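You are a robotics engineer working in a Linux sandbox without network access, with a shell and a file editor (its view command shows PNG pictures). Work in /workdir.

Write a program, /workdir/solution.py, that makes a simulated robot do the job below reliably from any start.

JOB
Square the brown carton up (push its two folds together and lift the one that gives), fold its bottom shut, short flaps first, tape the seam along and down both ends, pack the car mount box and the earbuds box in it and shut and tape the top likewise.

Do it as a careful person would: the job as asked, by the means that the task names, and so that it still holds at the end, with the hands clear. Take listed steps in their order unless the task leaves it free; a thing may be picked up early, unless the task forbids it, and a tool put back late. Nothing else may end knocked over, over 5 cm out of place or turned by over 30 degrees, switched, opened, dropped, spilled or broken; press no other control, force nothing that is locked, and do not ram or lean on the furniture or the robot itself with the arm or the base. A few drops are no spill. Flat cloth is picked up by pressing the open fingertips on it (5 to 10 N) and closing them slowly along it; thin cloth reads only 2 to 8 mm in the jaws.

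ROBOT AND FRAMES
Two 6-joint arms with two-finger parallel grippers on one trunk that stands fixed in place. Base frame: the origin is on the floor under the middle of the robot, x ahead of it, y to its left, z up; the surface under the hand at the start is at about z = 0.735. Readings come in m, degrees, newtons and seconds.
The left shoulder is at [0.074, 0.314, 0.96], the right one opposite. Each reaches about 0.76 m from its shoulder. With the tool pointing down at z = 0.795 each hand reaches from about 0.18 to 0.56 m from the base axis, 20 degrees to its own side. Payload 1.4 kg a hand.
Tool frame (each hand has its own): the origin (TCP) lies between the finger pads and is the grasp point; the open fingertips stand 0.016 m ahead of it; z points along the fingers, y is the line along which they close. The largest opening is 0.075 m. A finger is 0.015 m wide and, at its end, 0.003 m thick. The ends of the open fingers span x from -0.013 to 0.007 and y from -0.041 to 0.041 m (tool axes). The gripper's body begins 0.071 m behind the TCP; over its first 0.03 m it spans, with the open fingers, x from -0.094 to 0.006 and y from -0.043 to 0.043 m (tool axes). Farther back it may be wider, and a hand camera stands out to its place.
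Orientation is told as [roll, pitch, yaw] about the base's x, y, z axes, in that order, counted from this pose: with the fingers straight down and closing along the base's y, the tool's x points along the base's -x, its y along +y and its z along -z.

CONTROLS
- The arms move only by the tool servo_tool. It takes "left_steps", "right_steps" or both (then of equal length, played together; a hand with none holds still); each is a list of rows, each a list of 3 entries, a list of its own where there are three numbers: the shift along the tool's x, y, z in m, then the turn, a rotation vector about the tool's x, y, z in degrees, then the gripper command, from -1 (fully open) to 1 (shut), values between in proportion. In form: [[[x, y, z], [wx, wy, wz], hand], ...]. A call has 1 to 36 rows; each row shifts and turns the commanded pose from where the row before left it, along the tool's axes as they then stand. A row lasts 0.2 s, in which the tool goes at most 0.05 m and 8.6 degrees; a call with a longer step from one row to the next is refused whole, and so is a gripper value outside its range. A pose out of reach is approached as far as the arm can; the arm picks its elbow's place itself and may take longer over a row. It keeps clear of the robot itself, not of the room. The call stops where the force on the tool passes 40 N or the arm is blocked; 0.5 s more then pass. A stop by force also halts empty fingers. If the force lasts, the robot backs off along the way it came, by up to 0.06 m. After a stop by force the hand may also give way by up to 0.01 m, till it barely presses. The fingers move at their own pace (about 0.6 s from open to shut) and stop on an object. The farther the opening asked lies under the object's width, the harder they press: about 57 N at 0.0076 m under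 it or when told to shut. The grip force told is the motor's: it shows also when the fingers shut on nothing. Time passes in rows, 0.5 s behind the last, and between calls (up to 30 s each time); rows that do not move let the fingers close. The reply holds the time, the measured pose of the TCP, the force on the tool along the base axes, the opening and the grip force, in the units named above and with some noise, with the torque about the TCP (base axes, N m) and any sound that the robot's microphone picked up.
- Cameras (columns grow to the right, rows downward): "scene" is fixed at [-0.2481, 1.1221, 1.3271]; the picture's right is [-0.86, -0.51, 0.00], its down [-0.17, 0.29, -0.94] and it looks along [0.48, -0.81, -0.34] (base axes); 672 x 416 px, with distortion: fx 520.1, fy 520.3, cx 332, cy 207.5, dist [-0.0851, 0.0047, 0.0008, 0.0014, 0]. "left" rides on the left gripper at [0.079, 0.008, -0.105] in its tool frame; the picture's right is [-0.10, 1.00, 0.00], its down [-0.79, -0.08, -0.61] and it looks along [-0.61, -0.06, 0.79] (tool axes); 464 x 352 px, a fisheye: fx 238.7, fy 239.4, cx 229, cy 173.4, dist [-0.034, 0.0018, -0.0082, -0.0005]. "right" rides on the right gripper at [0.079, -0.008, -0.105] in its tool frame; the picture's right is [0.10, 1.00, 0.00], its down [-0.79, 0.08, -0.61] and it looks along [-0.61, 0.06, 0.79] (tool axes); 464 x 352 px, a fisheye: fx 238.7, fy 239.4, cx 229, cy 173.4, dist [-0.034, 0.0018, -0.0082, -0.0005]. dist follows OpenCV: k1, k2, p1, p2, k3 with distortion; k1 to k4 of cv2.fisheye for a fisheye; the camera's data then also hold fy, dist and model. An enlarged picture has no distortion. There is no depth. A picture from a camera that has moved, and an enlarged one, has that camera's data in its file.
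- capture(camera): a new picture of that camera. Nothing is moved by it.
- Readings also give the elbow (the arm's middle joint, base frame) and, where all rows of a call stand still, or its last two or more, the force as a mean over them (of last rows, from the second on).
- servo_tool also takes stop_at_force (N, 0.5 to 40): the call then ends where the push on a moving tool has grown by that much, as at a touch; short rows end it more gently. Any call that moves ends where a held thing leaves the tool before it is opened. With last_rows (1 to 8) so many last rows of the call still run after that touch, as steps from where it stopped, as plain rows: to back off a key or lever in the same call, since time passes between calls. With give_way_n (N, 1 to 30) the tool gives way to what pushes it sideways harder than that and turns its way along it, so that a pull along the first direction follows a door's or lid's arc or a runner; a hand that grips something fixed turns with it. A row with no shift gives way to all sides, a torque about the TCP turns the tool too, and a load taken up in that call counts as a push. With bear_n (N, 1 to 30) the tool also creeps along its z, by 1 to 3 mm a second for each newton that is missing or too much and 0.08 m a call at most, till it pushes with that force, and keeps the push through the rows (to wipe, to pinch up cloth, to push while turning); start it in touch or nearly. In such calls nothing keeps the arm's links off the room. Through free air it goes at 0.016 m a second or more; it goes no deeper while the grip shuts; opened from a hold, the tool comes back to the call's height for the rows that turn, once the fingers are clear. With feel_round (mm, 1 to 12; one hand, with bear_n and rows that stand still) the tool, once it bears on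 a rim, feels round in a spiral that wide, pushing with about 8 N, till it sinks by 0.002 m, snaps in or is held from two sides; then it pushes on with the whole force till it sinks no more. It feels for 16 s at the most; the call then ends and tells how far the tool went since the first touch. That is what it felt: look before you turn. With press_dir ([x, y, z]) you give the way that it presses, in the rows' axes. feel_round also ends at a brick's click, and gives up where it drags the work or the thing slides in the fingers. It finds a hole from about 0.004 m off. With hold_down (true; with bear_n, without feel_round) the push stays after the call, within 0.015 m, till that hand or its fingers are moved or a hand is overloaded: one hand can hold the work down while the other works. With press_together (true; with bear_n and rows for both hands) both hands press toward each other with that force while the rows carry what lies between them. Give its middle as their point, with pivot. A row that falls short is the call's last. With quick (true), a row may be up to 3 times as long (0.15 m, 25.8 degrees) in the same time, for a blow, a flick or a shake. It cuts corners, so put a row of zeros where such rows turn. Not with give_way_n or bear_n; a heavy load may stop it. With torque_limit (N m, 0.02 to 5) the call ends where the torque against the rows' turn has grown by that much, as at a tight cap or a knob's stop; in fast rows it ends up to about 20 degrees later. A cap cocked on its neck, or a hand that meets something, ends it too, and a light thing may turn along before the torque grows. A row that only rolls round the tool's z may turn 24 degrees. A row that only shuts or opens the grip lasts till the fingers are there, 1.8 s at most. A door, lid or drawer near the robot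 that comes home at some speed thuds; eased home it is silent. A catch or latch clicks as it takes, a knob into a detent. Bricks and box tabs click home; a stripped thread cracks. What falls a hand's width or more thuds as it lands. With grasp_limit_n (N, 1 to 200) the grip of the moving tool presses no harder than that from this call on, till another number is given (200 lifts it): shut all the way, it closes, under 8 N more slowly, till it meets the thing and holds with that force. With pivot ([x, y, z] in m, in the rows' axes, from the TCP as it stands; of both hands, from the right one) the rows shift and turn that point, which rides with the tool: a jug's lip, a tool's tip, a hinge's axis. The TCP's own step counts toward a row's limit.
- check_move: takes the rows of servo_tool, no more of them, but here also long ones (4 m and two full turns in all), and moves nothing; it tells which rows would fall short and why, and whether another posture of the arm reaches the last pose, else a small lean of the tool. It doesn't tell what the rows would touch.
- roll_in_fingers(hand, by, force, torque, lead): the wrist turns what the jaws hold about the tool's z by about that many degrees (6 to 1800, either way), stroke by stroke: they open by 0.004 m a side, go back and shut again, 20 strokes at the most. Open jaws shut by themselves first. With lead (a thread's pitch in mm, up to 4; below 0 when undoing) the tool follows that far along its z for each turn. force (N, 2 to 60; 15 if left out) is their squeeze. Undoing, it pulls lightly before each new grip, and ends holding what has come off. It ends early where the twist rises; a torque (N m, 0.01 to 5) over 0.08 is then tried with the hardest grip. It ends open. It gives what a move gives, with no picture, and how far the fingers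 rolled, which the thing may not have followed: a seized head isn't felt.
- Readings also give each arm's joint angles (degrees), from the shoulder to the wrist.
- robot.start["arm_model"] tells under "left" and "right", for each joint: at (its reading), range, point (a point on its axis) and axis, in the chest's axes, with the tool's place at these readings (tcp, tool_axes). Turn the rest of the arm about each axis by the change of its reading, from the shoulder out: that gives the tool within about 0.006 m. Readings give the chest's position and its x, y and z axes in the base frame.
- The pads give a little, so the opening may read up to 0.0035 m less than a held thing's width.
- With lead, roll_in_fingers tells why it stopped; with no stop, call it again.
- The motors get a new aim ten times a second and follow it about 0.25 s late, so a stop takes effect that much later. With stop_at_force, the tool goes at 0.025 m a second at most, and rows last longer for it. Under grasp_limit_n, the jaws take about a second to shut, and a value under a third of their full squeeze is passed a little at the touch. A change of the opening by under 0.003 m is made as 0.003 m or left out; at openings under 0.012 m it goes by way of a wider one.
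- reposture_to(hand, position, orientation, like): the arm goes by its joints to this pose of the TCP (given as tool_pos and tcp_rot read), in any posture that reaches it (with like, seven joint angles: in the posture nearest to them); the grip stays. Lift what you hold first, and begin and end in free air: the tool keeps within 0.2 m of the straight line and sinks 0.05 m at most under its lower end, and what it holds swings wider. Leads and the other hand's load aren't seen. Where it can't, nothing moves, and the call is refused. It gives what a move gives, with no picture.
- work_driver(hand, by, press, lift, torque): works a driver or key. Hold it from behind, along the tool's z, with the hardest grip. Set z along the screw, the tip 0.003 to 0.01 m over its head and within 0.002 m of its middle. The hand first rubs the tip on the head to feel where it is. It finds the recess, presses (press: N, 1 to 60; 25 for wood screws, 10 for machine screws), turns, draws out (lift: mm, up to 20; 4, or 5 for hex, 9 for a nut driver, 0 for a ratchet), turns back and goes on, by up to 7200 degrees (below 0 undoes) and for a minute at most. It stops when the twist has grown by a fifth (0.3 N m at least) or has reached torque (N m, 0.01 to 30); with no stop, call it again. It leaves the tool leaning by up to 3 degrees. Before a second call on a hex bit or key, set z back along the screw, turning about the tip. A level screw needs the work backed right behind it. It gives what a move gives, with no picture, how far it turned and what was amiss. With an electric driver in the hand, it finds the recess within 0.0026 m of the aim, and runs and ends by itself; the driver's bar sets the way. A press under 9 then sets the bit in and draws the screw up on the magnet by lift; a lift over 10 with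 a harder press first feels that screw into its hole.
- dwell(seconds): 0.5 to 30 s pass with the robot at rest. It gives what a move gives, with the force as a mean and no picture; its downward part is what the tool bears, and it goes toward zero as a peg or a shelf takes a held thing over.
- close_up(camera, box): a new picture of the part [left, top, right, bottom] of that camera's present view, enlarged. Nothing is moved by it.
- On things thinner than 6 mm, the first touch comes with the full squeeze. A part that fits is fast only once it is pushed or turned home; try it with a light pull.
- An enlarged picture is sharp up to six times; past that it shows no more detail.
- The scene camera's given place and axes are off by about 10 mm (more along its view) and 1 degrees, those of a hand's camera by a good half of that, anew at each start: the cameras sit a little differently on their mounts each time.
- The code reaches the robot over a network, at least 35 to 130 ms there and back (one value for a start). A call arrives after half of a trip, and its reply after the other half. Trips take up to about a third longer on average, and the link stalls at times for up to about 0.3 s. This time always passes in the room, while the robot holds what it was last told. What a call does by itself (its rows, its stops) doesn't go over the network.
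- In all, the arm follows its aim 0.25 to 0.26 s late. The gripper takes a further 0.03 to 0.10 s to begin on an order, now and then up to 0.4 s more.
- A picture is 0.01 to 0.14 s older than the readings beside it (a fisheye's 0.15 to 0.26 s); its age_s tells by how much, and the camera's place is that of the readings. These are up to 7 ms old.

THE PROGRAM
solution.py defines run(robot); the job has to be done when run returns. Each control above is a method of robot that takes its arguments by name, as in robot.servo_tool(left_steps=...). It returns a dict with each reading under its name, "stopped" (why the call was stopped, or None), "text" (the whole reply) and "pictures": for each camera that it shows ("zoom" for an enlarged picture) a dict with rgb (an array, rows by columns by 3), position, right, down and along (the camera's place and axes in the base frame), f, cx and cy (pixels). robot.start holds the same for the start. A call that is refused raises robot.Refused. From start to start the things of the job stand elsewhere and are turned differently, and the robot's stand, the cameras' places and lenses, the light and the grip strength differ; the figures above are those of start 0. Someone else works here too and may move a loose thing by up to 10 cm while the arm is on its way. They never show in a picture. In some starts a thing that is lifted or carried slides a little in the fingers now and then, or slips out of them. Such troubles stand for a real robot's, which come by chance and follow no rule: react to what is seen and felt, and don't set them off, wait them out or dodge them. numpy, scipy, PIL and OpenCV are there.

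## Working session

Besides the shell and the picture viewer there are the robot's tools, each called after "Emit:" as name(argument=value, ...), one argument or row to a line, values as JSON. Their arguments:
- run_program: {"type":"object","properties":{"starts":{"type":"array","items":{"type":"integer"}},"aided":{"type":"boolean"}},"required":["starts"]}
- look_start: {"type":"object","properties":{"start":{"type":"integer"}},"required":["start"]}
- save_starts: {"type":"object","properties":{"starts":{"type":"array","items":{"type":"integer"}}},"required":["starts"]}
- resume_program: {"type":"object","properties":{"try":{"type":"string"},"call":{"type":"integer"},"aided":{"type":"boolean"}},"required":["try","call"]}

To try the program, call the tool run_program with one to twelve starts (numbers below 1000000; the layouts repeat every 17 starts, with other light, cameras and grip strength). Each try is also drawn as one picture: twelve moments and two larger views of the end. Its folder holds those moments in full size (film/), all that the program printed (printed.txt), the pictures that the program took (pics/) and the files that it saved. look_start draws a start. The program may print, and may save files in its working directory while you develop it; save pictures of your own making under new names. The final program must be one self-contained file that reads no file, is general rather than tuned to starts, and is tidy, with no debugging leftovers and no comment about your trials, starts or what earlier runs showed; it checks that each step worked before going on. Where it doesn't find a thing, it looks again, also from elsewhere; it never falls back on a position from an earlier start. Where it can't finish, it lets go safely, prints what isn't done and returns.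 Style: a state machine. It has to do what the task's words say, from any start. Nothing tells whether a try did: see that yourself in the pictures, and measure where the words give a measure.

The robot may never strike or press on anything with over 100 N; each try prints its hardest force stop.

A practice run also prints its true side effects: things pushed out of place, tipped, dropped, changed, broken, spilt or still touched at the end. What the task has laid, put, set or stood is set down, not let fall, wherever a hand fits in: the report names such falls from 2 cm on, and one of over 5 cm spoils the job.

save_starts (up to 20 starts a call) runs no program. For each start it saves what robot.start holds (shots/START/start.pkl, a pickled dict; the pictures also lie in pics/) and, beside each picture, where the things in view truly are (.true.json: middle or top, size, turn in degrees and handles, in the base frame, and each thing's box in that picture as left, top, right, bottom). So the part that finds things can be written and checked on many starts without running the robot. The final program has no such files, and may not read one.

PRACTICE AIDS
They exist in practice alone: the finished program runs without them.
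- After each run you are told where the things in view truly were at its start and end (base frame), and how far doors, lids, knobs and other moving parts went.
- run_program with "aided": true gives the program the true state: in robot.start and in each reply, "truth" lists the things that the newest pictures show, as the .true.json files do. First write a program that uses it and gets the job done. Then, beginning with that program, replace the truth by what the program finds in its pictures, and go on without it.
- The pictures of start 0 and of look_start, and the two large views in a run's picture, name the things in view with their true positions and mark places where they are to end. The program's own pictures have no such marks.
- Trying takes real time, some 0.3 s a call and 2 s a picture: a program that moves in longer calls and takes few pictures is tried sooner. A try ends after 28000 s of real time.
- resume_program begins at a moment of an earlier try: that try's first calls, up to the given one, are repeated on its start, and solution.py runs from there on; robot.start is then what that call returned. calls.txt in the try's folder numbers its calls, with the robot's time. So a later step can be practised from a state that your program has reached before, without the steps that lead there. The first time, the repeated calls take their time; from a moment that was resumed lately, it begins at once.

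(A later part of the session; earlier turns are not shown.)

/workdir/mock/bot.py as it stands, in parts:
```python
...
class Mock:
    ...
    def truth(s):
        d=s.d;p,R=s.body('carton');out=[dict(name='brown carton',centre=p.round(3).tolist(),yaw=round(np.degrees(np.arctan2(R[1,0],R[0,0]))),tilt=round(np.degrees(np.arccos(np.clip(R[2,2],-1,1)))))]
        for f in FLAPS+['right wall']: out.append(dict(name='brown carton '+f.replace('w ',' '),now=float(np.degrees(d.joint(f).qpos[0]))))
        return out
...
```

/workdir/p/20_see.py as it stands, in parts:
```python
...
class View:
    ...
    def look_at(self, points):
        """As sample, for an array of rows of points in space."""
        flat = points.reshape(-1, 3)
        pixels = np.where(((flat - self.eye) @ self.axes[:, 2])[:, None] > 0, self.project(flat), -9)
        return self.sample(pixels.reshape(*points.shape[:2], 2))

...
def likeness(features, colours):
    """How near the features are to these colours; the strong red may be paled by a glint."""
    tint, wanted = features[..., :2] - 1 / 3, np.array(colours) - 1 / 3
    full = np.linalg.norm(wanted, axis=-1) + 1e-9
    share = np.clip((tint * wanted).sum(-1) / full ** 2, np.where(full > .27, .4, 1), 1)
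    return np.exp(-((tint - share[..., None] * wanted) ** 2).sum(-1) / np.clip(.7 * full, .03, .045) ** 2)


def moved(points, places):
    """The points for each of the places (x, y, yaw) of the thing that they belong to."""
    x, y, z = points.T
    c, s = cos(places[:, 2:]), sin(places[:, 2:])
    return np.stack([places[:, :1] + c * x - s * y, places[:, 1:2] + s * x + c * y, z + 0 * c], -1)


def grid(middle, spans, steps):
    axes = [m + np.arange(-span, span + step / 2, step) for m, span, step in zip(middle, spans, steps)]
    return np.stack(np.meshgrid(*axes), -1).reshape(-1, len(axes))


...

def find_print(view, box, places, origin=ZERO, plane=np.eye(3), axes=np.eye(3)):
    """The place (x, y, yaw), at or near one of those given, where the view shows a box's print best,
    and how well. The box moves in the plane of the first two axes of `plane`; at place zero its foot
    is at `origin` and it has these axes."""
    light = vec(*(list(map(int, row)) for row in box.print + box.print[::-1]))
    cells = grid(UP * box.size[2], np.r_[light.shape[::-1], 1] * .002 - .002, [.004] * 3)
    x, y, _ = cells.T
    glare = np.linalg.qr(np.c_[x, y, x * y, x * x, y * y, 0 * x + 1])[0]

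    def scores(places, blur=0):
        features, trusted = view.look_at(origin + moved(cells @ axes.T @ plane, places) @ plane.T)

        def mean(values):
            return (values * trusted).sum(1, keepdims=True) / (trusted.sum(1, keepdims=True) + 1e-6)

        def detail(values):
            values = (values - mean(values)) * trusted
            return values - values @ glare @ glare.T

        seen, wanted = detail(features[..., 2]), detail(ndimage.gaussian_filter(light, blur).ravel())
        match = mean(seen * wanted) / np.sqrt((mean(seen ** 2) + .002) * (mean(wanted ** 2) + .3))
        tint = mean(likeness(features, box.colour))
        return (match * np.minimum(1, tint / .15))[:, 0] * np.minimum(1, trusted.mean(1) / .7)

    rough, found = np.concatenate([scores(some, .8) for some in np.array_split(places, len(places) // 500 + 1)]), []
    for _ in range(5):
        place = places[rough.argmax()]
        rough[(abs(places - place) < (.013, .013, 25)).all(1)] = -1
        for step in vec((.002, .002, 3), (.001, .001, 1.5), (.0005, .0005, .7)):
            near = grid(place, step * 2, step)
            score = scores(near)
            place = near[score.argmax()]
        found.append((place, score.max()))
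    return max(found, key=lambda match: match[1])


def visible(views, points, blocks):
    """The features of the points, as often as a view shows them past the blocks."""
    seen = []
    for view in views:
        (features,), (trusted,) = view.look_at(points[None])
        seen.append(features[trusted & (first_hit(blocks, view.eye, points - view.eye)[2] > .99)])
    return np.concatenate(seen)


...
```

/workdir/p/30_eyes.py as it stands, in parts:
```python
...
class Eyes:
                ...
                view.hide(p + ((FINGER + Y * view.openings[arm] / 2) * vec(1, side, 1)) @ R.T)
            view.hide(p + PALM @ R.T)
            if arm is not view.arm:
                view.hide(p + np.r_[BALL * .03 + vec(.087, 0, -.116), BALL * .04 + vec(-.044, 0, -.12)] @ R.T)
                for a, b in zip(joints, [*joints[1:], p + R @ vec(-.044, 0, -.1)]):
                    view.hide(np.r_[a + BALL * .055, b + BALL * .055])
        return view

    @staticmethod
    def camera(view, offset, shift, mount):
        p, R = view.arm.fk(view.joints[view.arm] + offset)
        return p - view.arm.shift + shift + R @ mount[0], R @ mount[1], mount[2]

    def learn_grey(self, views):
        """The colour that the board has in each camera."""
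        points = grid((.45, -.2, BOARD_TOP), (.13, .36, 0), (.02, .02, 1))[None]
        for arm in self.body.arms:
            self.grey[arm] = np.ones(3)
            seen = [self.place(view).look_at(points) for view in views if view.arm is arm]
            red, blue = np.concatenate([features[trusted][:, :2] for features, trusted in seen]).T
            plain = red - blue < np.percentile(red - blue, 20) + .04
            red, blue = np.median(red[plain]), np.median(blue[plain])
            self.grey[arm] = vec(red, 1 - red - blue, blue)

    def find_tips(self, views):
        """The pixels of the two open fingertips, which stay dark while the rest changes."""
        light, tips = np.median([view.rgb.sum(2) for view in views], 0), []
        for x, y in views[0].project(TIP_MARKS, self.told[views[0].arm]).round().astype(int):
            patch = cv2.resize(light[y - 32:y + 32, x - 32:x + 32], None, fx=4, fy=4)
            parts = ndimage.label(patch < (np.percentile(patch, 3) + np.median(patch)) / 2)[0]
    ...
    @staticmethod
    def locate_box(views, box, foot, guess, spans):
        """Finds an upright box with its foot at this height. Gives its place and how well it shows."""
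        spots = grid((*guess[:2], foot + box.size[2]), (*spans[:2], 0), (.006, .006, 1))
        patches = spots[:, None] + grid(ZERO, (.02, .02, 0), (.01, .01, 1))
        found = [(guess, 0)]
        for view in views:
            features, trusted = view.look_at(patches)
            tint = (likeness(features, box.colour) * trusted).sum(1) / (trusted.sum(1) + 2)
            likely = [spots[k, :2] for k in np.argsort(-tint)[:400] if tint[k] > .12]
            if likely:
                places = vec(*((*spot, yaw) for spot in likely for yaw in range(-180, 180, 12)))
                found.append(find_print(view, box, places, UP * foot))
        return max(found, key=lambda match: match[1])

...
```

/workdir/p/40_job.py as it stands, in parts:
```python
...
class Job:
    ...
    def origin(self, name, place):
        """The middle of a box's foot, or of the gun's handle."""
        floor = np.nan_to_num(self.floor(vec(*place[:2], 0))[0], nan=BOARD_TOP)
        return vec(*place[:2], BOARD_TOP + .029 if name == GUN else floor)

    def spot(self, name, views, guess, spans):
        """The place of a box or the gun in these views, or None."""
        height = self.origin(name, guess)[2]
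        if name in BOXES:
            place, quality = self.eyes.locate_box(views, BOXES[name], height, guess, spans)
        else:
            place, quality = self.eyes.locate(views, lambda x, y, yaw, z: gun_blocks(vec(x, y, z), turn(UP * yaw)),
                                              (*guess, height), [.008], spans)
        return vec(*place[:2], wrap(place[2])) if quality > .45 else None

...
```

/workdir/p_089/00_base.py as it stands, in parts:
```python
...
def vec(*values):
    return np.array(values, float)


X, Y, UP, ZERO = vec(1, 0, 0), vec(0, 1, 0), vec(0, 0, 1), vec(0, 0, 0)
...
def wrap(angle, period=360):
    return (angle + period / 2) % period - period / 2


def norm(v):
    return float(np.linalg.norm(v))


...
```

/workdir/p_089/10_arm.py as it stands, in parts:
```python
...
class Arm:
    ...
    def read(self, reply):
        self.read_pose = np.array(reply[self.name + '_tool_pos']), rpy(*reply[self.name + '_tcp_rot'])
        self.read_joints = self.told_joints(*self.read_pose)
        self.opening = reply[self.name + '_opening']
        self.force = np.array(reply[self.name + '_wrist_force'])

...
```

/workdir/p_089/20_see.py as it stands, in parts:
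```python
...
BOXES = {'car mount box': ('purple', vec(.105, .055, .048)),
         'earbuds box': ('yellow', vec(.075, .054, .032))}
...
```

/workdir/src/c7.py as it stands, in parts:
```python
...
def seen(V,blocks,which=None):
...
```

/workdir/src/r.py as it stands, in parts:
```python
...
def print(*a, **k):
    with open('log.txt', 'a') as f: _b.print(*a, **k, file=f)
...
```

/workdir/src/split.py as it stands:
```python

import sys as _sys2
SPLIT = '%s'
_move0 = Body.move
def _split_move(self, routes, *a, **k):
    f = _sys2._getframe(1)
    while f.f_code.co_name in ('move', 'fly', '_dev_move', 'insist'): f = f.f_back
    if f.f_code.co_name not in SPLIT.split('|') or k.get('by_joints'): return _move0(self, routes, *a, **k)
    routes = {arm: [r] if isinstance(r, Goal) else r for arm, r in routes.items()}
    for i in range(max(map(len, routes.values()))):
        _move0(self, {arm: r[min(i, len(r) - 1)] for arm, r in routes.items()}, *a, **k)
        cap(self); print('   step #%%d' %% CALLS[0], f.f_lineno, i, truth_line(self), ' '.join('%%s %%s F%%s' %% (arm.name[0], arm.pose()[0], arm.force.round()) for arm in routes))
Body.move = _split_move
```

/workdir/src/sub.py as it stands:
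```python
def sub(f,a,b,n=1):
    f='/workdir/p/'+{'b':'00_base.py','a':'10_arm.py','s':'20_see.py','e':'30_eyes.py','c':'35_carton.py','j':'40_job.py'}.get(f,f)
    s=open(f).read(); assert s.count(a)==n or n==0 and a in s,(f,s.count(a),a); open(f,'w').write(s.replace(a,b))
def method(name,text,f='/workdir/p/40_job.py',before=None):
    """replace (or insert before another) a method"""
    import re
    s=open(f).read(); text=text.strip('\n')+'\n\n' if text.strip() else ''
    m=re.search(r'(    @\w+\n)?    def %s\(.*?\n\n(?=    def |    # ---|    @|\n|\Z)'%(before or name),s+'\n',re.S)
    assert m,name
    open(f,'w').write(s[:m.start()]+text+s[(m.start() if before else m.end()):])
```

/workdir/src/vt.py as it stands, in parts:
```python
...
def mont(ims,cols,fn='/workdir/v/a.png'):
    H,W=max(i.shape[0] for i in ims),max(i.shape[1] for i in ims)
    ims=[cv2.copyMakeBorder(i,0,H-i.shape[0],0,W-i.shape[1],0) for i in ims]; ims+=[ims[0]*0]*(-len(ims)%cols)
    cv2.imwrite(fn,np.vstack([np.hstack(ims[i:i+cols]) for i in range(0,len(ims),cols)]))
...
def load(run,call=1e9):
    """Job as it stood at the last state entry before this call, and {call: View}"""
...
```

```bash
cd /workdir && cat > /tmp/d.py <<'E'
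exec(open('/workdir/src/vt.py').read())
ims=[]
for a in '082_start12:20:car 082_start5:20:car 082_start0:293:ear 082_start0:309:ear'.split():
    run,c,n=a.split(':'); job,V=load(run); v=V[int(c)]; name=[k for k in BOXES if k.startswith(n)][0]; box=BOXES[name]
    T=next((t for k,t in v.truth.items() if name in k),None); t=vec(*T['centre'][:2],T['yaw']-90)
    foot=job.origin(name,t)[2]
    p,q=find_print(v,box,grid(t,(.021,.021,6),(.003,.003,3)),UP*foot)
    f,tr=v.look_at(moved(grid(UP*(foot+box.size[2]),(.075,.05,0),[.0005]*3),p[None]).reshape(201,301,3))
    g=f[...,2]; g=np.uint8(np.clip((g-np.percentile(g,1))/(np.percentile(g,99)-np.percentile(g,1)),0,1)*255); g=cv2.cvtColor(g,cv2.COLOR_GRAY2BGR)
    w,h=(box.size[:2]*1000).astype(int); cv2.rectangle(g,(150-w,100-h),(150+w,100+h),(0,0,255)); ims.append(g); print(a,v.eye,p,q,[find_print(v,box,p[None],UP*(foot+dz))[1] for dz in (-.02,-.01,0,.01,.02)])
mont(ims,4)
E
python3 /tmp/d.py
```

```text
082_start12:20:car [0.234 0.11  0.996] [  0.255   0.041 -72.   ] 0.6791567414473743 [np.float64(0.5682398182934174), np.float64(0.6132931065447743), np.float64(0.6791567414473743), np.float64(0.6483784790044832), np.float64(0.4342729872131734)]
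082_start5:20:car [0.323 0.265 0.985] [   0.356    0.147 -249.   ] 0.7830928742376086 [np.float64(0.47311559039105644), np.float64(0.7162428036913976), np.float64(0.7830928742376086), np.float64(0.7080074707559254), np.float64(0.39797386375243904)]
082_start0:293:ear [0.58  0.365 0.987] [ 0.561  0.302 89.7  ] 0.3691059988080162 [np.float64(0.3671192731614971), np.float64(0.3699919221320581), np.float64(0.3691059988080162), np.float64(0.3500094979345216), np.float64(0.2801803350930219)]
082_start0:309:ear [0.554 0.178 0.983] [ 0.567  0.272 85.3  ] 0.740609541065643 [np.float64(0.679749997087292), np.float64(0.73273604601688), np.float64(0.740609541065643), np.float64(0.6647555198514852), np.float64(0.5278258468435684)]
```

View /workdir/v/a.png

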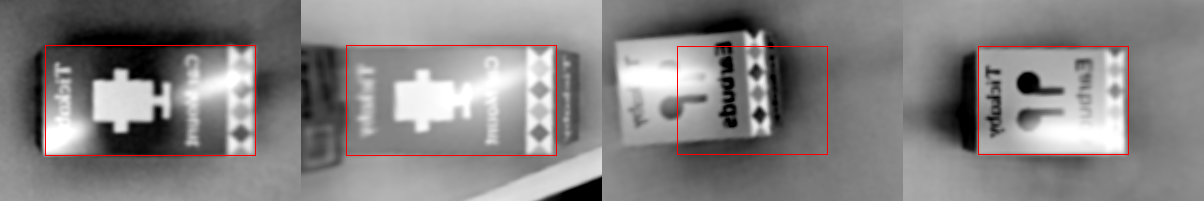

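```bash
cd /workdir && cat > src/pbench.py <<'E'
exec(open('/workdir/src/vt.py').read())
import re,copy
from multiprocessing import Pool
def prep(run):
    job,V=load(run); log=open(glob.glob(f'/workdir/runs/{run}*')[0]+'/log.txt').read(); out=[]; seen=set()
    for m in re.finditer(r'spot #(\d+) (car mount box|earbuds box)',log):
        c,name=int(m[1]),m[2]; v=V[c]; T=next((t for k,t in v.truth.items() if name in k),None)
        if c<=18 or not T: continue
        key=(name,*np.round(v.eye/.02))
        if key in seen: continue
        seen.add(key); t=vec(*T['centre'][:2],T['yaw']-90); v.arm=v.joints=v.openings=None
        out.append((run[4:]+':%d:%s'%(c,name[:3]),v,name,t,job.origin(name,t)[2]))
    return out
def variant(v,box,foot,places,blur,hp,loc,chan):
    light = vec(*(list(map(int, row)) for row in box.print + box.print[::-1]))
    cells = grid(UP * (foot+box.size[2]), np.r_[light.shape[::-1], 1] * .002 - .002, [.004] * 3)
    w=copy.copy(v); d=norm(v.eye-vec(*places.mean(0)[:2],cells[0,2]))
    if blur: w.features=cv2.GaussianBlur(v.features,(0,0),blur*240/d)
    D=((cells[:,None]-cells)**2).sum(2); G=np.float32(np.exp(-D/2/hp**2)); G/=G.sum(0)
    f,tr=w.look_at(moved(cells,places)); tr=np.float32(tr)
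    def detail(x,floor):
        x=(x-(x*tr)@G/(tr@G+1e-6))*tr
        return x/np.sqrt((x*x)@G+floor) if loc else x/np.sqrt((x*x).mean(1,keepdims=True)+floor)
    a,b=detail(f[...,2],.002),detail(np.float32(light.ravel()),.3)
    s=(a*b).mean(1)/np.sqrt((b*b).mean(1)+1e-6)/np.sqrt(np.maximum((a*a).mean(1),.3))
    return s*np.minimum(1,tr.mean(1)/.7)*np.minimum(1,(likeness(f,box.colour)*tr).mean(1)/.15)
VARS=[(0,.02,0,0),(.0012,.02,0,0),(.0012,.008,0,0),(.0012,.008,1,0),(.0012,.014,1,0),(.002,.01,1,0)]
def one(item):
    tag,v,name,t,foot=item; box=BOXES[name]
    near=grid(t,(.018,.014,2),(.001,.002,2)); far=grid(t,(.036,.036,174),(.004,.004,12)); R=[]
    for var in VARS:
        s=variant(v,box,foot,near,*var); p=near[s.argmax()]
        f=np.concatenate([variant(v,box,foot,x,*var) for x in np.array_split(far,10)]); d=far-p; close=(np.hypot(*d.T[:2])<.008)&(abs(wrap(d[:,2]))<14)
        R.append((s.max(),f[close].max(),f[~close].max()))
    return tag,np.array(R)
items=sum(Pool(2).map(prep,[os.path.basename(d) for d in sorted(glob.glob('/workdir/runs/082_start*'))]),[])
hard='start0:293 start0:309 start12:20 start5:20 start5:22 start10:22 start2:33 start8:38 start16:22 start2:25'.split()
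items=[it for k,it in enumerate(items) if k%5==0 or it[0][:-4] in hard]
R=Pool(2).map(one,items)
for tag,r in R: print('%-18s'%tag,' | '.join('%.2f %.2f %.2f'%tuple(x) for x in r))
E
time OMP_NUM_THREADS=1 python3 src/pbench.py
```

```text
start0:20:car      0.86 0.78 0.64 | 0.88 0.81 0.68 | 0.87 0.73 0.53 | 0.85 0.71 0.55 | 0.87 0.77 0.66 | 0.85 0.74 0.65
start0:293:ear     0.34 0.27 0.42 | 0.34 0.29 0.45 | 0.45 0.36 0.38 | 0.54 0.43 0.46 | 0.44 0.36 0.50 | 0.47 0.41 0.50
start0:295:ear     0.93 0.86 0.67 | 0.92 0.87 0.68 | 0.90 0.83 0.66 | 0.87 0.78 0.52 | 0.90 0.84 0.62 | 0.86 0.81 0.58
start1:38:ear      0.89 0.84 0.60 | 0.92 0.87 0.65 | 0.91 0.83 0.54 | 0.89 0.73 0.53 | 0.92 0.81 0.57 | 0.89 0.77 0.55
start10:22:car     0.72 0.62 0.57 | 0.72 0.63 0.59 | 0.83 0.66 0.48 | 0.82 0.64 0.41 | 0.77 0.63 0.54 | 0.78 0.64 0.49
start12:20:car     0.75 0.62 0.54 | 0.74 0.64 0.56 | 0.82 0.62 0.50 | 0.78 0.57 0.47 | 0.73 0.58 0.55 | 0.72 0.60 0.54
start13:22:car     0.92 0.82 0.64 | 0.93 0.84 0.69 | 0.92 0.74 0.49 | 0.91 0.72 0.47 | 0.93 0.80 0.61 | 0.87 0.74 0.57
start14:36:ear     0.93 0.85 0.61 | 0.96 0.89 0.68 | 0.96 0.87 0.59 | 0.90 0.77 0.49 | 0.94 0.83 0.61 | 0.91 0.81 0.58
start14:342:ear    0.92 0.77 0.69 | 0.94 0.81 0.72 | 0.95 0.77 0.67 | 0.88 0.67 0.64 | 0.92 0.77 0.72 | 0.88 0.75 0.70
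start16:22:car     0.73 0.64 0.48 | 0.71 0.64 0.49 | 0.72 0.56 0.47 | 0.72 0.57 0.51 | 0.71 0.62 0.55 | 0.67 0.58 0.53
start16:46:ear     0.88 0.80 0.62 | 0.92 0.84 0.64 | 0.94 0.83 0.59 | 0.89 0.72 0.45 | 0.90 0.74 0.56 | 0.87 0.72 0.51
start16:80:ear     0.91 0.86 0.64 | 0.93 0.88 0.64 | 0.93 0.87 0.60 | 0.89 0.76 0.46 | 0.90 0.81 0.58 | 0.88 0.78 0.51
start2:20:car      0.88 0.74 0.62 | 0.89 0.78 0.66 | 0.91 0.68 0.50 | 0.91 0.67 0.49 | 0.90 0.74 0.60 | 0.89 0.73 0.58
start2:25:car      0.86 0.78 0.63 | 0.87 0.81 0.65 | 0.88 0.74 0.49 | 0.87 0.74 0.49 | 0.87 0.79 0.60 | 0.86 0.79 0.58
start4:20:car      0.87 0.75 0.63 | 0.89 0.77 0.68 | 0.88 0.66 0.49 | 0.87 0.67 0.50 | 0.88 0.71 0.60 | 0.86 0.70 0.58
start4:55:ear      0.91 0.82 0.63 | 0.95 0.86 0.68 | 0.95 0.83 0.60 | 0.91 0.69 0.53 | 0.93 0.78 0.62 | 0.91 0.76 0.59
start4:404:ear     0.91 0.84 0.66 | 0.93 0.88 0.68 | 0.94 0.86 0.64 | 0.88 0.70 0.64 | 0.91 0.81 0.69 | 0.89 0.79 0.68
start5:20:car      0.80 0.67 0.59 | 0.80 0.68 0.60 | 0.83 0.64 0.47 | 0.82 0.64 0.45 | 0.80 0.64 0.54 | 0.77 0.62 0.51
start5:22:car      0.89 0.75 0.63 | 0.91 0.78 0.67 | 0.90 0.71 0.51 | 0.90 0.72 0.48 | 0.91 0.76 0.60 | 0.88 0.74 0.56
start5:315:car     0.94 0.79 0.69 | 0.96 0.82 0.71 | 0.94 0.68 0.54 | 0.94 0.66 0.51 | 0.95 0.76 0.64 | 0.93 0.74 0.60
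start7:22:car      0.89 0.79 0.65 | 0.88 0.81 0.67 | 0.82 0.69 0.50 | 0.83 0.65 0.48 | 0.87 0.75 0.59 | 0.79 0.68 0.53
start8:20:car      0.95 0.81 0.65 | 0.95 0.83 0.69 | 0.92 0.73 0.51 | 0.93 0.74 0.53 | 0.94 0.80 0.62 | 0.90 0.76 0.59
start8:38:ear      0.80 0.72 0.59 | 0.77 0.71 0.58 | 0.89 0.78 0.62 | 0.84 0.66 0.54 | 0.82 0.72 0.60 | 0.75 0.66 0.54
real	0m50.863s
user	1m26.037s
sys	0m10.424s
```

```bash
cd /workdir && cat > /tmp/e2.py <<'E'
exec(open('/workdir/src/sub.py').read())
s=open('/workdir/p/20_see.py').read()
a=s.index('def find_print('); b=s.index('def visible(')
s=s[:a]+'''def find_print(view, box, places, origin=ZERO, plane=np.eye(3), axes=np.eye(3)):
    """The place (x, y, yaw), at or near one of those given, where the view shows a box's print best,
    and how well. The box moves in the plane of the first two axes of `plane`; at place zero its foot
    is at `origin` and it has these axes."""
    light = np.float32([list(map(int, row)) for row in box.print + box.print[::-1]])
    cells = grid(UP * box.size[2], np.r_[light.shape[::-1], 1] * .002 - .002, [.004] * 3)
    around = np.float32(np.exp(-((cells[:, None] - cells) ** 2).sum(2) / 2 / .008 ** 2))
    around /= around.sum(0)

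    def scores(places):
        features, trusted = view.look_at(origin + moved(cells @ axes.T @ plane, places) @ plane.T)

        def detail(values, grain):
            """Each cell against those around it, which glare and shade leave much the same."""
            values = (values - (values * trusted) @ around / (trusted @ around + 1e-6)) * trusted
            return values / np.sqrt(values ** 2 @ around + grain ** 2)

        seen, wanted = detail(features[..., 2], .045), detail(light.ravel(), .55)
        match = (seen * wanted).mean(1) / np.sqrt(np.maximum((seen ** 2).mean(1), .3) * (wanted ** 2).mean(1) + 1e-6)
        tint = (likeness(features, box.colour) * trusted).mean(1)
        return match * np.minimum(1, tint / .15) * np.minimum(1, trusted.mean(1) / .7)

    rough, found = np.concatenate([scores(some) for some in np.array_split(places, len(places) // 500 + 1)]), []
    for _ in range(4):
        place = places[rough.argmax()]
        rough[(abs(places - place) < (.009, .009, 20)).all(1)] = -1
        for step in vec((.0015, .0015, 3), (.0005, .0005, 1)):
            near = grid(place, step * 2, step)
            score = scores(near)
            place = near[score.argmax()]
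        found.append((place, score.max()))
    return max(found, key=lambda match: match[1])


'''+s[b:]
open('/workdir/p/20_see.py','w').write(s)
method('locate_box','''
    @staticmethod
    def locate_box(views, box, foot, guess, spans):
        """Finds an upright box with its foot at this height. Gives its place and how well it shows."""
        spots = grid((*guess[:2], foot + box.size[2]), (*spans[:2], 0), [.004] * 3)
        patch, best = grid(ZERO, (.02, .02, 0), [.01] * 3), (guess, 0)
        for view in views:
            features, trusted = view.look_at(patch[:, None] + spots)
            tint = (likeness(features, box.colour) * trusted).sum(0) / (trusted.sum(0) + 2)
            places = [(*spots[k, :2], yaw) for k in np.argsort(-tint)[:260] if tint[k] > .12 for yaw in range(0, 360, 12)]
            if places and best[1] < .8:
                best = max(best, find_print(view, box, np.array(places), UP * foot), key=lambda match: match[1])
        return best
''',f='/workdir/p/30_eyes.py')
sub('j','if quality > .45 else None','if quality > .48 else None')
E
python3 /tmp/e2.py; time OMP_NUM_THREADS=1 python3 src/spots2.py '082_start*'
```

```text
082_start0 car 5 med [ 8. -5.  0.] qmin 0.86 t 1.0 
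082_start0 ear 14 med [ 9. -7.  0.] qmin 0.53 t 0.8 [(293, np.float64(0.55), [4, -1, 0]), (297, np.float64(0.58), [3, 0, 0]), (301, np.float64(0.53), [3, 0, 0])]
082_start1 car 3 med [-13.  -2.   0.] qmin 0.93 t 0.9 
082_start1 ear 3 med [-16.  -3.   0.] qmin 0.82 t 0.7 
082_start10 car 3 med [-8.  3.  0.] qmin 0.83 t 1.3 
082_start10 ear 3 med [-6.  0.  0.] qmin 0.88 t 0.8 
082_start12 car 3 med [-6.  1.  0.] qmin 0.79 t 0.8 
082_start12 ear 3 med [-10.   1.   0.] qmin 0.86 t 0.7 
082_start13 car 3 med [-11.  -2.   1.] qmin 0.91 t 0.9 
082_start13 ear 3 med [-11.   5.  -1.] qmin 0.86 t 0.8 
082_start14 car 5 med [ 8. -2.  0.] qmin 0.82 t 0.9 
082_start14 ear 5 med [11. -4. -1.] qmin 0.85 t 0.7 
082_start16 car 7 med [ 5. -4.  0.] qmin 0.75 t 1.4 
082_start16 ear 28 med [ 2. -4.  0.] qmin 0.45 t 0.8 [(82, np.float64(0.85), [-21, 41, 0]), (102, np.float64(0.45), None), (108, np.float64(0.46), None), (110, np.float64(0.91), [-5, 2, -1]), (114, np.float64(0.45), None)]
082_start2 car 8 med [-9.  3.  0.] qmin 0.87 t 0.9 
082_start2 ear 3 med [-10.   7.   0.] qmin 0.87 t 0.8 
082_start4 car 5 med [-4.  3.  0.] qmin 0.88 t 0.9 [(379, np.float64(0.88), [0, -5, 0]), (381, np.float64(0.9), [-2, -6, 0])]
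082_start4 ear 9 med [-1.  1.  0.] qmin 0.85 t 0.7 [(38, np.float64(0.86), [12, 20, -2])]
082_start5 car 5 med [-12.   3.   0.] qmin 0.84 t 0.9 
082_start5 ear 5 med [-11.   2.   0.] qmin 0.84 t 0.8 
082_start7 car 5 med [-13.   4.   0.] qmin 0.82 t 0.9 [(22, np.float64(0.84), [-4, -6, 0])]
082_start7 ear 3 med [-11.   4.   0.] qmin 0.88 t 0.7 
082_start8 car 3 med [ 0. -8.  0.] qmin 0.93 t 0.8 
082_start8 ear 3 med [ 2. -8. -2.] qmin 0.87 t 0.7 
real	0m43.206s
user	1m14.600s
sys	0m1.300s
```

```bash
cd /workdir && cat st.sh brief.sh tr.sh show.sh split.sh; ./brief.sh 082; grep -n "TEXT\|HEARD\|STOPPED\|TROUBLE" runs/082_start16*/log.txt | head -20; ./tr.sh 082_start16 120 135
```

```text
#!/bin/bash
# st.sh RUN : compact step log
grep -v "spot\|HEARD" runs/$1*/log.txt | sed -E 's/\(0, 0, 0, 0\)//; s/([[ -])0\./\1./g; s/\.([] ])/\1/g; s/  */ /g; s/\[ /[/g; s/ \]/]/g; s/ step //; s/TRUE //; s/ \{\}//; s/[0-9.]*s \[/T [/' | cut -c1-${2:-170}
#!/bin/bash
# brief.sh RUN : states and troubles of each start
for d in runs/$1_start*; do echo "## ${d#runs/}: $(grep -E '^== |^TROUBLE|^Not done|^STOPPED' $d/log.txt | sed -E 's/^== ([a-z_]*) t=[0-9]* call ([0-9]*)/\1:\2/; s/^TROUBLE t=[0-9]* call ([0-9]*) (.*)/[!\1 \2]/; s/fold_short_flaps/fs/; s/fold_long_flaps/fl/; s/ease_creases/ease/; s/place_flat/pf/;s/survey:0//;s/make_room:[0-9]*//; s/^Not done.*/GAVE UP/' | cut -c1-70 | tr '\n' ' ')"; done
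#!/bin/bash
# tr.sh RUN FROM TO : trace lines and log lines between calls
awk -v a=$2 -v b=$3 '{n=substr($1,2)+0} n>=a&&n<=b' runs/$1/trace.txt | sed 's/ rpy \[[^]]*\]//; s/\.\]/]/g; s/\. / /g; s/  */ /g; s/ t=[0-9]*//; s/\[ /[/g; s/ \]/]/g; s/0\././g' | cut -c1-130
awk -v a=$2 -v b=$3 '/see #/{n=substr($2,2)+0; if(n>=a&&n<=b)print}' runs/$1/log.txt | sed 's/ top \[[^]]*\]//; s/(0, 0, 0, 0)//; s/[0-9.]*s TRUE/T/' | cut -c1-140
#!/bin/bash
# show.sh RUNDIR [regex of trace states]
grep -v "  spot\|HEARD.*rip" runs/$1/log.txt | cut -c1-230
[ -n "$2" ] && grep -E " ($2):" runs/$1/trace.txt | sed 's/ rpy \[[^]]*\]//; s/\.\]/]/g; s/\. / /g; s/  */ /g' | cut -c1-150
true
#!/bin/bash
python3 -c "import sys; print(open('/workdir/src/split.py').read() % sys.argv[1])" "$1" > /workdir/src/split_now.py
## 082_start0:   pf:34 square:37 ease:50 tip_up:61 fs:72 fl:81 turn_gun:102 tape:120 spin:170 tape:194 turn_over:247 tip_up:256 pack:267 pack:290 [!317 the left hand does not reach [0.56 0.26 0.85]] fs:323 fl:332 tape:351 spin:403 tape:427 return_gun:477 end:495 
## 082_start1:   pf:50 square:61 ease:73 tip_up:84 fs:95 [!113 the carton is not seen as it should stand] GAVE UP end:169 
## 082_start10:   pf:50 square:82 STOPPED 140.9 stopped in row 1 (right hand): the force on the tool pas [!94 stopped in row 1 (right hand): the force on the tool passed its l pf:108 square:111 ease:122 [!148 the carton is not seen as it should stand] ease:156 [!168 the carton is not seen as it should stand] pf:176 square:179 ease:188 [!214 the carton is not seen as it should stand] pf:222 square:225 ease:234 [!261 the carton is not seen as it should stand] GAVE UP end:266 
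## 082_start12:   pf:50 square:79 ease:93 tip_up:104 [!115 the carton did not come to stand] tip_up:123 [!134 the carton did not come to stand] tip_up:142 [!153 the carton did not come to stand] tip_up:161 [!172 the carton did not come to stand] GAVE UP end:177 
## 082_start13:   pf:50 square:70 STOPPED 123.4 stopped in row 15 (right hand): the arm was blocked; the [!84 stopped in row 15 (right hand): the arm was blocked; the commande GAVE UP end:140 
## 082_start14:   pf:50 square:73 ease:85 tip_up:96 fs:107 fl:116 turn_gun:136 tape:154 spin:204 tape:244 turn_over:294 tip_up:303 pack:314 pack:337 fs:366 fl:375 tape:398 spin:455 tape:514 [!535 the roller has left its way] tape:551 return_gun:612 end:630 
## 082_start16:   STOPPED 112.2 stopped in row 3 (left hand): the held thing left the to [!71 stopped in row 3 (left hand): the held thing left the tool; the c  [!88 the earbuds box was missed]  pf:132 square:151 ease:169 tip_up:180 fs:191 fl:200 turn_gun:220 tape:238 [!259 the roller has left its way] tape:275 [!296 the roller has left its way] tape:312 [!333 the roller has left its way] tape:349 [!370 the roller has left its way] return_gun:383 GAVE UP end:401 
## 082_start2:   pf:61 square:64 ease:77 tip_up:88 fs:99 [!108 the short flaps do not go down] fs:119 [!119 the right hand does not reach [ 0.49 -0.1   1.03]] fs:130 [!130 the right hand does not reach [ 0.49 -0.1   1.03]] fs:141 [!141 the right hand does not reach [ 0.49 -0.1   1.03]] GAVE UP end:146 
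## 082_start4:   [!44 the earbuds box was missed]  pf:69 square:102 ease:111 [!123 the carton is not seen as it should stand] pf:131 square:134 ease:147 tip_up:158 fs:169 fl:178 turn_gun:198 tape:216 spin:266 tape:306 turn_over:356 tip_up:365 pack:376 pack:399 fs:422 fl:431 tape:451 spin:501 tape:525 [!546 the roller has left its way] tape:562 return_gun:612 end:630 
## 082_start5:   pf:50 square:61 ease:78 tip_up:89 fs:100 fl:109 turn_gun:129 tape:147 spin:197 tape:238 turn_over:292 tip_up:301 pack:312 pack:335 fs:358 fl:367 tape:387 spin:439 tape:463 return_gun:514 end:532 
## 082_start7:   pf:34 square:45 ease:57 tip_up:68 fs:79 fl:88 turn_gun:108 tape:126 spin:176 tape:200 turn_over:254 tip_up:263 pack:274 pack:297 fs:320 fl:329 tape:350 [!371 the roller has left its way] tape:387 [!408 the roller has left its way] tape:424 [!445 the roller has left its way] tape:461 spin:511 tape:535 [!556 the roller has left its way] tape:572 [!593 the roller has left its way] tape:609 [!630 the roller has left its way] tape:646 [!667 the roller has left its way] return_gun:680 GAVE UP end:698 
## 082_start8:   pf:50 square:73 ease:86 tip_up:97 fs:108 [!120 the short flaps do not go down] GAVE UP end:176 
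23:STOPPED 112.2 stopped in row 3 (left hand): the held thing left the tool; the commanded pose is now the measured one
24:TROUBLE t=112 call 71 stopped in row 3 (left hand): the held thing left the tool; the commanded pose is now the measured one
31:TROUBLE t=137 call 88 the earbuds box was missed
68:HEARD 437.2 rip
69:HEARD 438.2 rip
70:TROUBLE t=440 call 259 the roller has left its way
72:HEARD 442.4 snap
78:HEARD 491.7 rip
79:TROUBLE t=495 call 296 the roller has left its way
81:HEARD 502.7 snap
87:HEARD 545.9 rip
88:HEARD 546.9 rip
89:HEARD 548.9 rip
90:TROUBLE t=549 call 333 the roller has left its way
92:HEARD 556.8 snap
98:HEARD 600.4 rip
99:HEARD 601.4 rip
100:HEARD 603.4 rip
101:TROUBLE t=603 call 370 the roller has left its way
103:HEARD 611.3 snap
#121 pick:1011 l n=2 p [.515 .148 .783] err [0 -1 1] rot [0 -0 0] F [-1 0 1] o .075 L9/0
#122 pick:1012 l n=1 p [.515 .149 .781] err [-0 -0 -0] rot [0 -0 -0] F [2 -1 1] o .075 L9/0
#123 pick:1013 l n=3 p [.516 .155 .757] err [-0 0 0] rot [0 -0 -0] F [-1 -0 2] o .075 L9/1
#124 pick:1014 l n=6 p [.516 .155 .757] err [-0 1 -0] rot [0 -0 -0] F [-1 0 3] o .053 L8/1
#125 shift:1059 l n=4 p [.512 .142 .841] err [1 -2 6] rot [-0 -1 -0] F [3 -1 -2] o .053 L13/1
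#126 put:1051 l n=9 p [.486 .219 .814] err [1 -1 4] rot [0 -1 -0] F [3 -1 -1] o .053 L7/1
#127 let_go:1041 l n=3 p [.502 .219 .764] err [2 -1 3] rot [-0 -0 -1] F [1 1 -0] o .053 L5/0
#128 let_go:1042 l n=1 p [.505 .219 .764] err [5 -1 3] rot [-0 -1 -0] F [-1 -1 1] o .053 L5/0
#129 let_go:1043 l n=3 p [.499 .22 .741] err [-1 -0 0] rot [-0 -0 -0] F [-4 0 4] o .053 L8/0
#130 let_go:1046 l n=1 p [.499 .22 .741] err [-1 0 0] rot [-0 -0 -0] F [3 1 5] o .053 L15/2
#131 let_go:1047 l n=4 p [.498 .22 .74] err [-2 0 -1] rot [-0 0 -0] F [-0 -1 1] o .075 L14/1
#132 put:1054 l n=4 p [.478 .219 .852] err [1 -1 3] rot [-1 -1 -0] F [0 0 -1] o .075 L8/0
#133 look:904 l n=9 p [.292 .157 1.095] err [-3 -2 1] rot [-0 -1 -0] F [0 0 -2] o .075 L6/0
#133 look:904 r n=9 p [.313 -.316 1.046] err [-1 0 -4] rot [0 0 -0] F [1 -0 -0] o .075 L7/1
  see #135 q=0.95 (0.441 -0.095 yaw -30 sh 2 ly ) T [ 0.443 -0.093  0.748] yaw -29 wall 2 {}
```

```bash
cd /workdir && ./tr.sh 082_start16 62 92; sed -n 18,36p runs/082_start16/log.txt | cut -c1-200; ./tr.sh 082_start14 343 360; ls runs/082_start16
```

```text
#63 pick:1002 l n=8 p [.478 .169 .865] err [4 -2 0] rot [-0 -0 -0] F [1 -0 0] o .075 L4/0
#65 pick:1002 l n=2 p [.484 .18 .809] err [0 -0 -2] rot [0 0 -0] F [3 -1 1] o .075 L7/0
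#67 pick:1011 l n=2 p [.483 .188 .779] err [-0 -1 -2] rot [0 0 -0] F [0 -1 1] o .075 L7/0
#68 pick:1012 l n=1 p [.483 .189 .779] err [-1 -0 -3] rot [0 0 0] F [2 -1 -0] o .075 L5/0
#69 pick:1013 l n=3 p [.486 .194 .756] err [-0 0 -1] rot [0 -0 -0] F [-0 -0 1] o .075 L7/0
#70 pick:1014 l n=6 p [.486 .194 .755] err [0 1 -2] rot [0 -0 -0] F [0 0 3] o .053 L6/0
#71 shift:1059 l n=3 p [.486 .18 .842] err [4 -3 9] rot [-0 -1 0] F [-4 3 -1] o .008 L0/0
#72 clear_hands:1570 l n=1 p [.487 .178 .845] err [1 -2 3] rot [0 -1 -0] F [0 1 -2] o .011 L11/1
#73 clear_hands:1572 l n=7 p [.49 .177 .965] err [4 -3 2] rot [-0 -1 -0] F [4 -2 2] o .011 L4/0
#74 clear_hands:1570 r n=1 p [.33 -.304 .958] err [-1 1 -1] rot [-0 0 0] F [2 0 1] o .075 L5/0
#75 clear_hands:1572 r n=1 p [.332 -.304 .971] err [1 1 1] rot [-0 -0 0] F [-2 -1 -3] o .075 L6/0
#76 clear_hands:1579 l n=10 p [.338 .299 .978] err [0 -2 2] rot [0 -1 -0] F [3 -1 2] o .075 L0/0
#76 clear_hands:1579 r n=10 p [.328 -.299 .977] err [1 2 1] rot [0 -1 0] F [3 -0 1] o .075 L2/0
#77 search:983 l n=1 p [.338 .299 .978] err [0 -2 2] rot [0 -0 -0] F [2 -1 1] o .075 L0/1
#79 pick:1002 l n=10 p [.484 .177 .866] err [1 -3 2] rot [-0 -1 -0] F [-5 2 -1] o .075 L5/0
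#81 pick:1002 l n=2 p [.488 .189 .811] err [1 -0 0] rot [0 -0 -1] F [4 -1 1] o .075 L8/1
#83 pick:1011 l n=2 p [.49 .193 .78] err [-1 -0 -2] rot [0 0 -0] F [-3 0 1] o .075 L6/0
#84 pick:1012 l n=1 p [.49 .193 .78] err [-1 -0 -1] rot [0 0 0] F [-3 1 1] o .075 L5/0
#85 pick:1013 l n=3 p [.494 .196 .77] err [1 -3 13] rot [0 -1 -0] F [-1 -1 7] o .075 L20/1
#86 pick:1014 l n=6 p [.505 .193 .771] err [12 -5 14] rot [-1 -3 -0] F [0 0 7] o .000 L25/3
#87 pick:1016 l n=4 p [.479 .203 .772] err [-13 5 15] rot [1 3 -1] F [-2 0 9] o .075 L24/2
#88 pick:1017 l n=4 p [.487 .173 .871] err [3 -4 6] rot [-0 -1 -0] F [-0 1 -2] o .075 L9/0
#89 clear_hands:1570 l n=1 p [.489 .171 .875] err [1 -3 5] rot [0 -1 -0] F [3 -0 -1] o .075 L10/1
#90 clear_hands:1572 l n=4 p [.485 .164 .953] err [1 -2 3] rot [0 -1 0] F [-7 3 -4] o .075 L4/0
#91 clear_hands:1570 r n=1 p [.329 -.296 .959] err [0 2 -1] rot [1 -0 -1] F [5 1 -0] o .075 L2/0
#92 clear_hands:1572 r n=1 p [.329 -.296 .969] err [1 2 -1] rot [1 -0 -0] F [-1 -0 -2] o .075 L7/0
  spot #58 earbuds box [   0.482    0.184 -112.916] ([0.478, 0.186, 0.757], -22.0)
  spot #60 earbuds box None ([0.478, 0.186, 0.757], -22.0)
  spot #62 earbuds box [ 0.486  0.19  58.815] ([0.478, 0.186, 0.757], -22.0)
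  spot #64 earbuds box [ 0.488  0.191 67.162] ([0.478, 0.186, 0.757], -22.0)
  spot #66 earbuds box [ 0.486  0.194 68.071] ([0.478, 0.186, 0.757], -22.0)
STOPPED 112.2 stopped in row 3 (left hand): the held thing left the tool; the commanded pose is now the measured one
TROUBLE t=112 call 71 stopped in row 3 (left hand): the held thing left the tool; the commanded pose is now the measured one
make_room: stopped in row 3 (left hand): the held thing left the tool; the commanded pose is now the measured one
!! reach left [0.486 0.18  0.962] [ -1. -12.  68.] [ 15.  39.  52.  86. 102.  83.] 1.7
== make_room t=120 call 76
  spot #78 earbuds box [   0.491    0.2   -111.773] ([0.488, 0.203, 0.757], -19.0)
  spot #80 earbuds box [   0.492    0.2   -111.861] ([0.488, 0.203, 0.757], -19.0)
  spot #82 earbuds box [   0.493    0.198 -110.056] ([0.511, 0.158, 0.757], -19.0)
TROUBLE t=137 call 88 the earbuds box was missed
make_room: the earbuds box was missed
== make_room t=143 call 93
  spot #95 earbuds box [   0.516    0.153 -111.715] ([0.513, 0.156, 0.757], -21.0)
  spot #97 earbuds box [   0.515    0.154 -113.675] ([0.513, 0.156, 0.757], -21.0)
  spot #99 earbuds box None ([0.513, 0.156, 0.757], -21.0)
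#343 pick:1011 l n=2 p [.456 .278 .774] err [1 -1 -2] rot [0 0 -0] F [0 1 2] o .075 L7/0
#344 pick:1012 l n=1 p [.456 .278 .774] err [1 -0 -2] rot [0 0 -0] F [-0 1 2] o .075 L7/0
#345 pick:1013 l n=3 p [.455 .278 .751] err [-0 -0 0] rot [-0 -0 -0] F [1 1 1] o .075 L8/1
#346 pick:1014 l n=6 p [.453 .279 .748] err [-2 0 -3] rot [0 0 -0] F [-1 -0 2] o .053 L4/0
#347 pack:1533 l n=4 p [.455 .278 .852] err [2 -0 4] rot [-0 -1 -0] F [0 1 -4] o .053 L10/1
#348 pack:1535 l n=5 p [.36 .251 .956] err [0 1 1] rot [-0 -1 0] F [4 0 2] o .052 L4/0
#349 pack:1536 l n=8 p [.397 .037 .956] err [-2 10 1] rot [1 0 0] F [-1 2 -2] o .052 L10/1
#350 pack:1537 l n=1 p [.396 .035 .956] err [-3 8 1] rot [1 0 0] F [-3 5 -1] o .052 L15/2
#351 pack:1538 l n=6 p [.401 .039 .858] err [2 12 16] rot [1 -1 0] F [-4 7 8] o .052 L27/2
#352 let_go:1041 l n=2 p [.4 .045 .84] err [1 18 27] rot [1 0 -0] F [-1 8 11] o .052 L41/1
#353 let_go:1042 l n=1 p [.399 .043 .839] err [0 16 26] rot [0 0 -0] F [-2 14 19] o .052 L61/1
#354 let_go:1043 l n=3 p [.389 .026 .786] err [-9 -1 -6] rot [0 1 -1] F [-0 2 12] o .053 L24/2
#355 let_go:1046 l n=1 p [.389 .026 .786] err [-10 -1 -6] rot [1 1 -0] F [-3 5 9] o .052 L28/1
#356 let_go:1047 l n=4 p [.389 .03 .788] err [-10 3 -5] rot [1 2 -0] F [0 2 1] o .075 L31/1
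#357 pack:1540 l n=6 p [.379 .01 .944] err [4 -21 -16] rot [-1 -0 -0] F [-3 2 -3] o .070 L10/1
#358 look:904 l n=9 p [.292 .229 1.084] err [11 -17 -14] rot [-2 -0 -0] F [0 -2 0] o .075 L3/0
#358 look:904 r n=9 p [.279 -.197 1.097] err [-3 -2 -1] rot [0 -0 0] F [-3 -2 -2] o .075 L7/0
  see #360 q=0.00 (0.409 0.026 yaw -100 sh 87 UP ) T [ 0.425 -0.149  0.793] yaw 83 wall 88 {'kb': 90, 'fb': 90, 'ft': 1, 'lb': 98, 'rb': 96,
calls.txt
film
film.png
log.txt
pics
printed.txt
shots.pkl
solution.py
states.pkl
trace.txt
```

```bash
cd /workdir && python3 - <<'E'
import re,glob,collections,numpy as np
S=collections.defaultdict(list)
for d in glob.glob('runs/082_start*'):
    src=open(d+'/solution.py').read().split('\n'); last={}
    for l in open(d+'/trace.txt'):
        m=re.match(r'#(\d+) t=\d+ (\w+):(\d+) (\w) .*err \[(.*?)\]',l); e=np.linalg.norm([float(x) for x in m[5].split()])
        if 'settle' in src[int(m[3])-1]: S[m[2],m[4]].append((round(last[m[4]]),round(e)))
        last[m[4]]=e
for k,v in S.items(): v=np.array(v); print(k,len(v),'before',np.percentile(v[:,0],[50,90]),sorted(v[:,0].tolist())[-4:],'after',np.percentile(v[:,1],[50,90]),v[:,1].max())
E
cat src/dry.py
```

```text
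('pick', 'l') 34 before [2. 4.] [4, 4, 4, 7] after [2. 4.] 5
('let_go', 'l') 31 before [2. 4.] [4, 5, 5, 32] after [2. 5.] 31
('fold_long_flaps', 'l') 11 before [2. 6.] [3, 5, 6, 22] after [1. 2.] 19
('fold_long_flaps', 'r') 11 before [3. 3.] [3, 3, 3, 5] after [1. 3.] 5
('pick', 'r') 44 before [2.5 5. ] [6, 6, 7, 11] after [2.5 6. ] 10
('let_go', 'r') 44 before [2. 4.] [5, 5, 5, 11] after [2.  3.7] 11
('twist', 'l') 40 before [2.  4.1] [5, 5, 6, 8] after [2.5 6. ] 9
('twist', 'r') 40 before [2.5 5.1] [6, 7, 8, 12] after [2. 5.] 7
('turn_over', 'l') 5 before [2. 3.] [2, 2, 3, 3] after [3.  4.2] 5
('turn_over', 'r') 5 before [2. 3.] [2, 2, 3, 3] after [1.  2.6] 3
('pack', 'l') 9 before [3. 6.] [4, 4, 5, 10] after [1.  3.4] 9
"""kinematic dry run: margins of every planned point"""
import glob,pickle,types,sys,os
for f in sorted(glob.glob('/workdir/p/[0-9]*.py')): exec(open(f).read())
np.set_printoptions(precision=3,suppress=True,linewidth=220)
ST=pickle.load(open('/workdir/shots/0/start.pkl','rb'))
LOG=[]
_j=Arm.joints
def where():
    f=sys._getframe(2)
    while f and (f.f_code.co_name in('move','fly','leg','duration','<listcomp>','<genexpr>','<dictcomp>','joints','play','insist','settle','grip','max') ): f=f.f_back
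    return '%s:%d'%(f.f_code.co_name,f.f_lineno)
def joints(s,g):
    LOG.append((s.ease(g),s.name[0],where(),g.p.round(3),angles(g.R).round(),_j(s,g).round()));return _j(s,g)
Arm.joints=joints
def play(s,plans,**o):
    for a,pl in plans.items():
        a.q,a.lead,a.grip=pl[-1];a.read_joints=a.q.copy();a.opening=(1-a.grip)/2*.075
        if o.get('grasp_limit_n') and a.grip==SHUT: a.opening=s.width
    s.time+=len(pl)*.2+.7;s.sounds+='rip'
Body.play=play;Body.wait=lambda s,t:setattr(s,'time',s.time+t)
def make(carton,board=(.45,-.08,0)):
    job=Job(types.SimpleNamespace(start=ST));job.board=vec(*board);job.bench=vec(.435,-.01,0);job.carton=carton;job.right.wall=board[1]-.6
    job.eyes.take=lambda a:None
    job.match=lambda st,sp:(1,st[0]);job.holds=lambda n:True;job.taped=lambda *a:True
    def spot(name,v,g,s): job.body.width=.023 if name==GUN else .054;return np.array(g)
    job.spot=spot;job.places={GUN:GUN_REST.copy(),'car mount box':vec(.4,.3,10),'earbuds box':vec(.3,.42,30)};job.gun_home=vec(.36,-.55,10)
    for a in job.arms: a.q=vec(*REST);a.read_joints=a.q.copy()
    return job
def worst(job,state):
    del LOG[:]
    try: getattr(job,state)()
    except Trouble as t: print('T',t,end=' ')
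    return min([l for l in LOG if 'find_c' not in l[2]],key=lambda l:l[0])
def table(state,near,far=UNFOLDED,standing=True,xs=(.37,.40,.43,.46),ys=(-.08,-.04,0,.04,.08),yaw=-90):
    print(state,'ys',ys)
    for x in xs:
        W=[worst(make(Carton(x,y,yaw,90,standing,near,far)),state) for y in ys]
        print(' x %.3f'%x,' '.join('%4.0f %s %-22s'%w[:3] for w in W))
```

```bash
cd /workdir && python3 - <<'E'
import pickle,glob,numpy as np
np.set_printoptions(precision=1,suppress=True,linewidth=200)
for k in (0,4,5,7,16):
    L=pickle.load(open(f'runs/082_start{k}/states.pkl','rb'))
    for a in ('left','right'):
        T=np.array([dict(s['job'][a][1])['trim'] for s in L[4:]]); print(k,a,'mean',T.mean(0),'sd',T.std(0))
E
grep -n "settle\|trim" p/*.py
```

```text
0 left mean [ 0.1  0.1 -0.3  0.1 -0.   0. ] sd [0.2 0.1 0.1 0.2 0.2 0.2]
0 right mean [-0.1 -0.2  0.1  0.1 -0.1 -0. ] sd [0.1 0.3 0.3 0.2 0.2 0.2]
4 left mean [ 0.1  0.2 -0.5  0.2 -0.1 -0.1] sd [0.1 0.2 0.3 0.2 0.1 0.1]
4 right mean [-0.   0.1 -0.1 -0.1  0.  -0. ] sd [0.1 0.2 0.2 0.1 0.1 0.2]
5 left mean [ 0.   0.2 -0.1 -0.3 -0.2 -0.1] sd [0.1 0.3 0.3 0.4 0.1 0.1]
5 right mean [-0.1  0.  -0.1  0.1 -0.  -0.2] sd [0.1 0.2 0.3 0.4 0.3 0.3]
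7 left mean [-0.  -0.1  0.1  0.1 -0.1 -0.1] sd [0.1 0.1 0.2 0.3 0.1 0.2]
7 right mean [-0.1  0.  -0.5  0.6  0.1 -0.3] sd [0.1 0.2 0.4 0.4 0.2 0.3]
16 left mean [-0.2  0.1 -0.  -0.1 -0.2  0.1] sd [0.1 0.  0.1 0.1 0.1 0.1]
16 right mean [-0.  -0.2 -0.1  0.3  0.2 -0.1] sd [0.1 0.2 0.2 0.3 0.2 0.2]
p/10_arm.py:52:        self.trim = np.zeros(6)
p/10_arm.py:161:        aim = q - self.offset - DROOP + self.trim + bent
p/10_arm.py:260:    def settle(self, *arms):
p/10_arm.py:264:            arm.trim = np.clip(arm.trim + .7 * error, -4, 4)
p/40_job.py:158:        self.body.settle(arm)
p/40_job.py:188:        self.body.settle(arm)
p/40_job.py:492:        self.body.settle(left, right)
p/40_job.py:636:        self.body.settle(*self.arms)
p/40_job.py:665:        self.body.settle(*self.arms)
p/40_job.py:692:        self.body.settle(arm)
```

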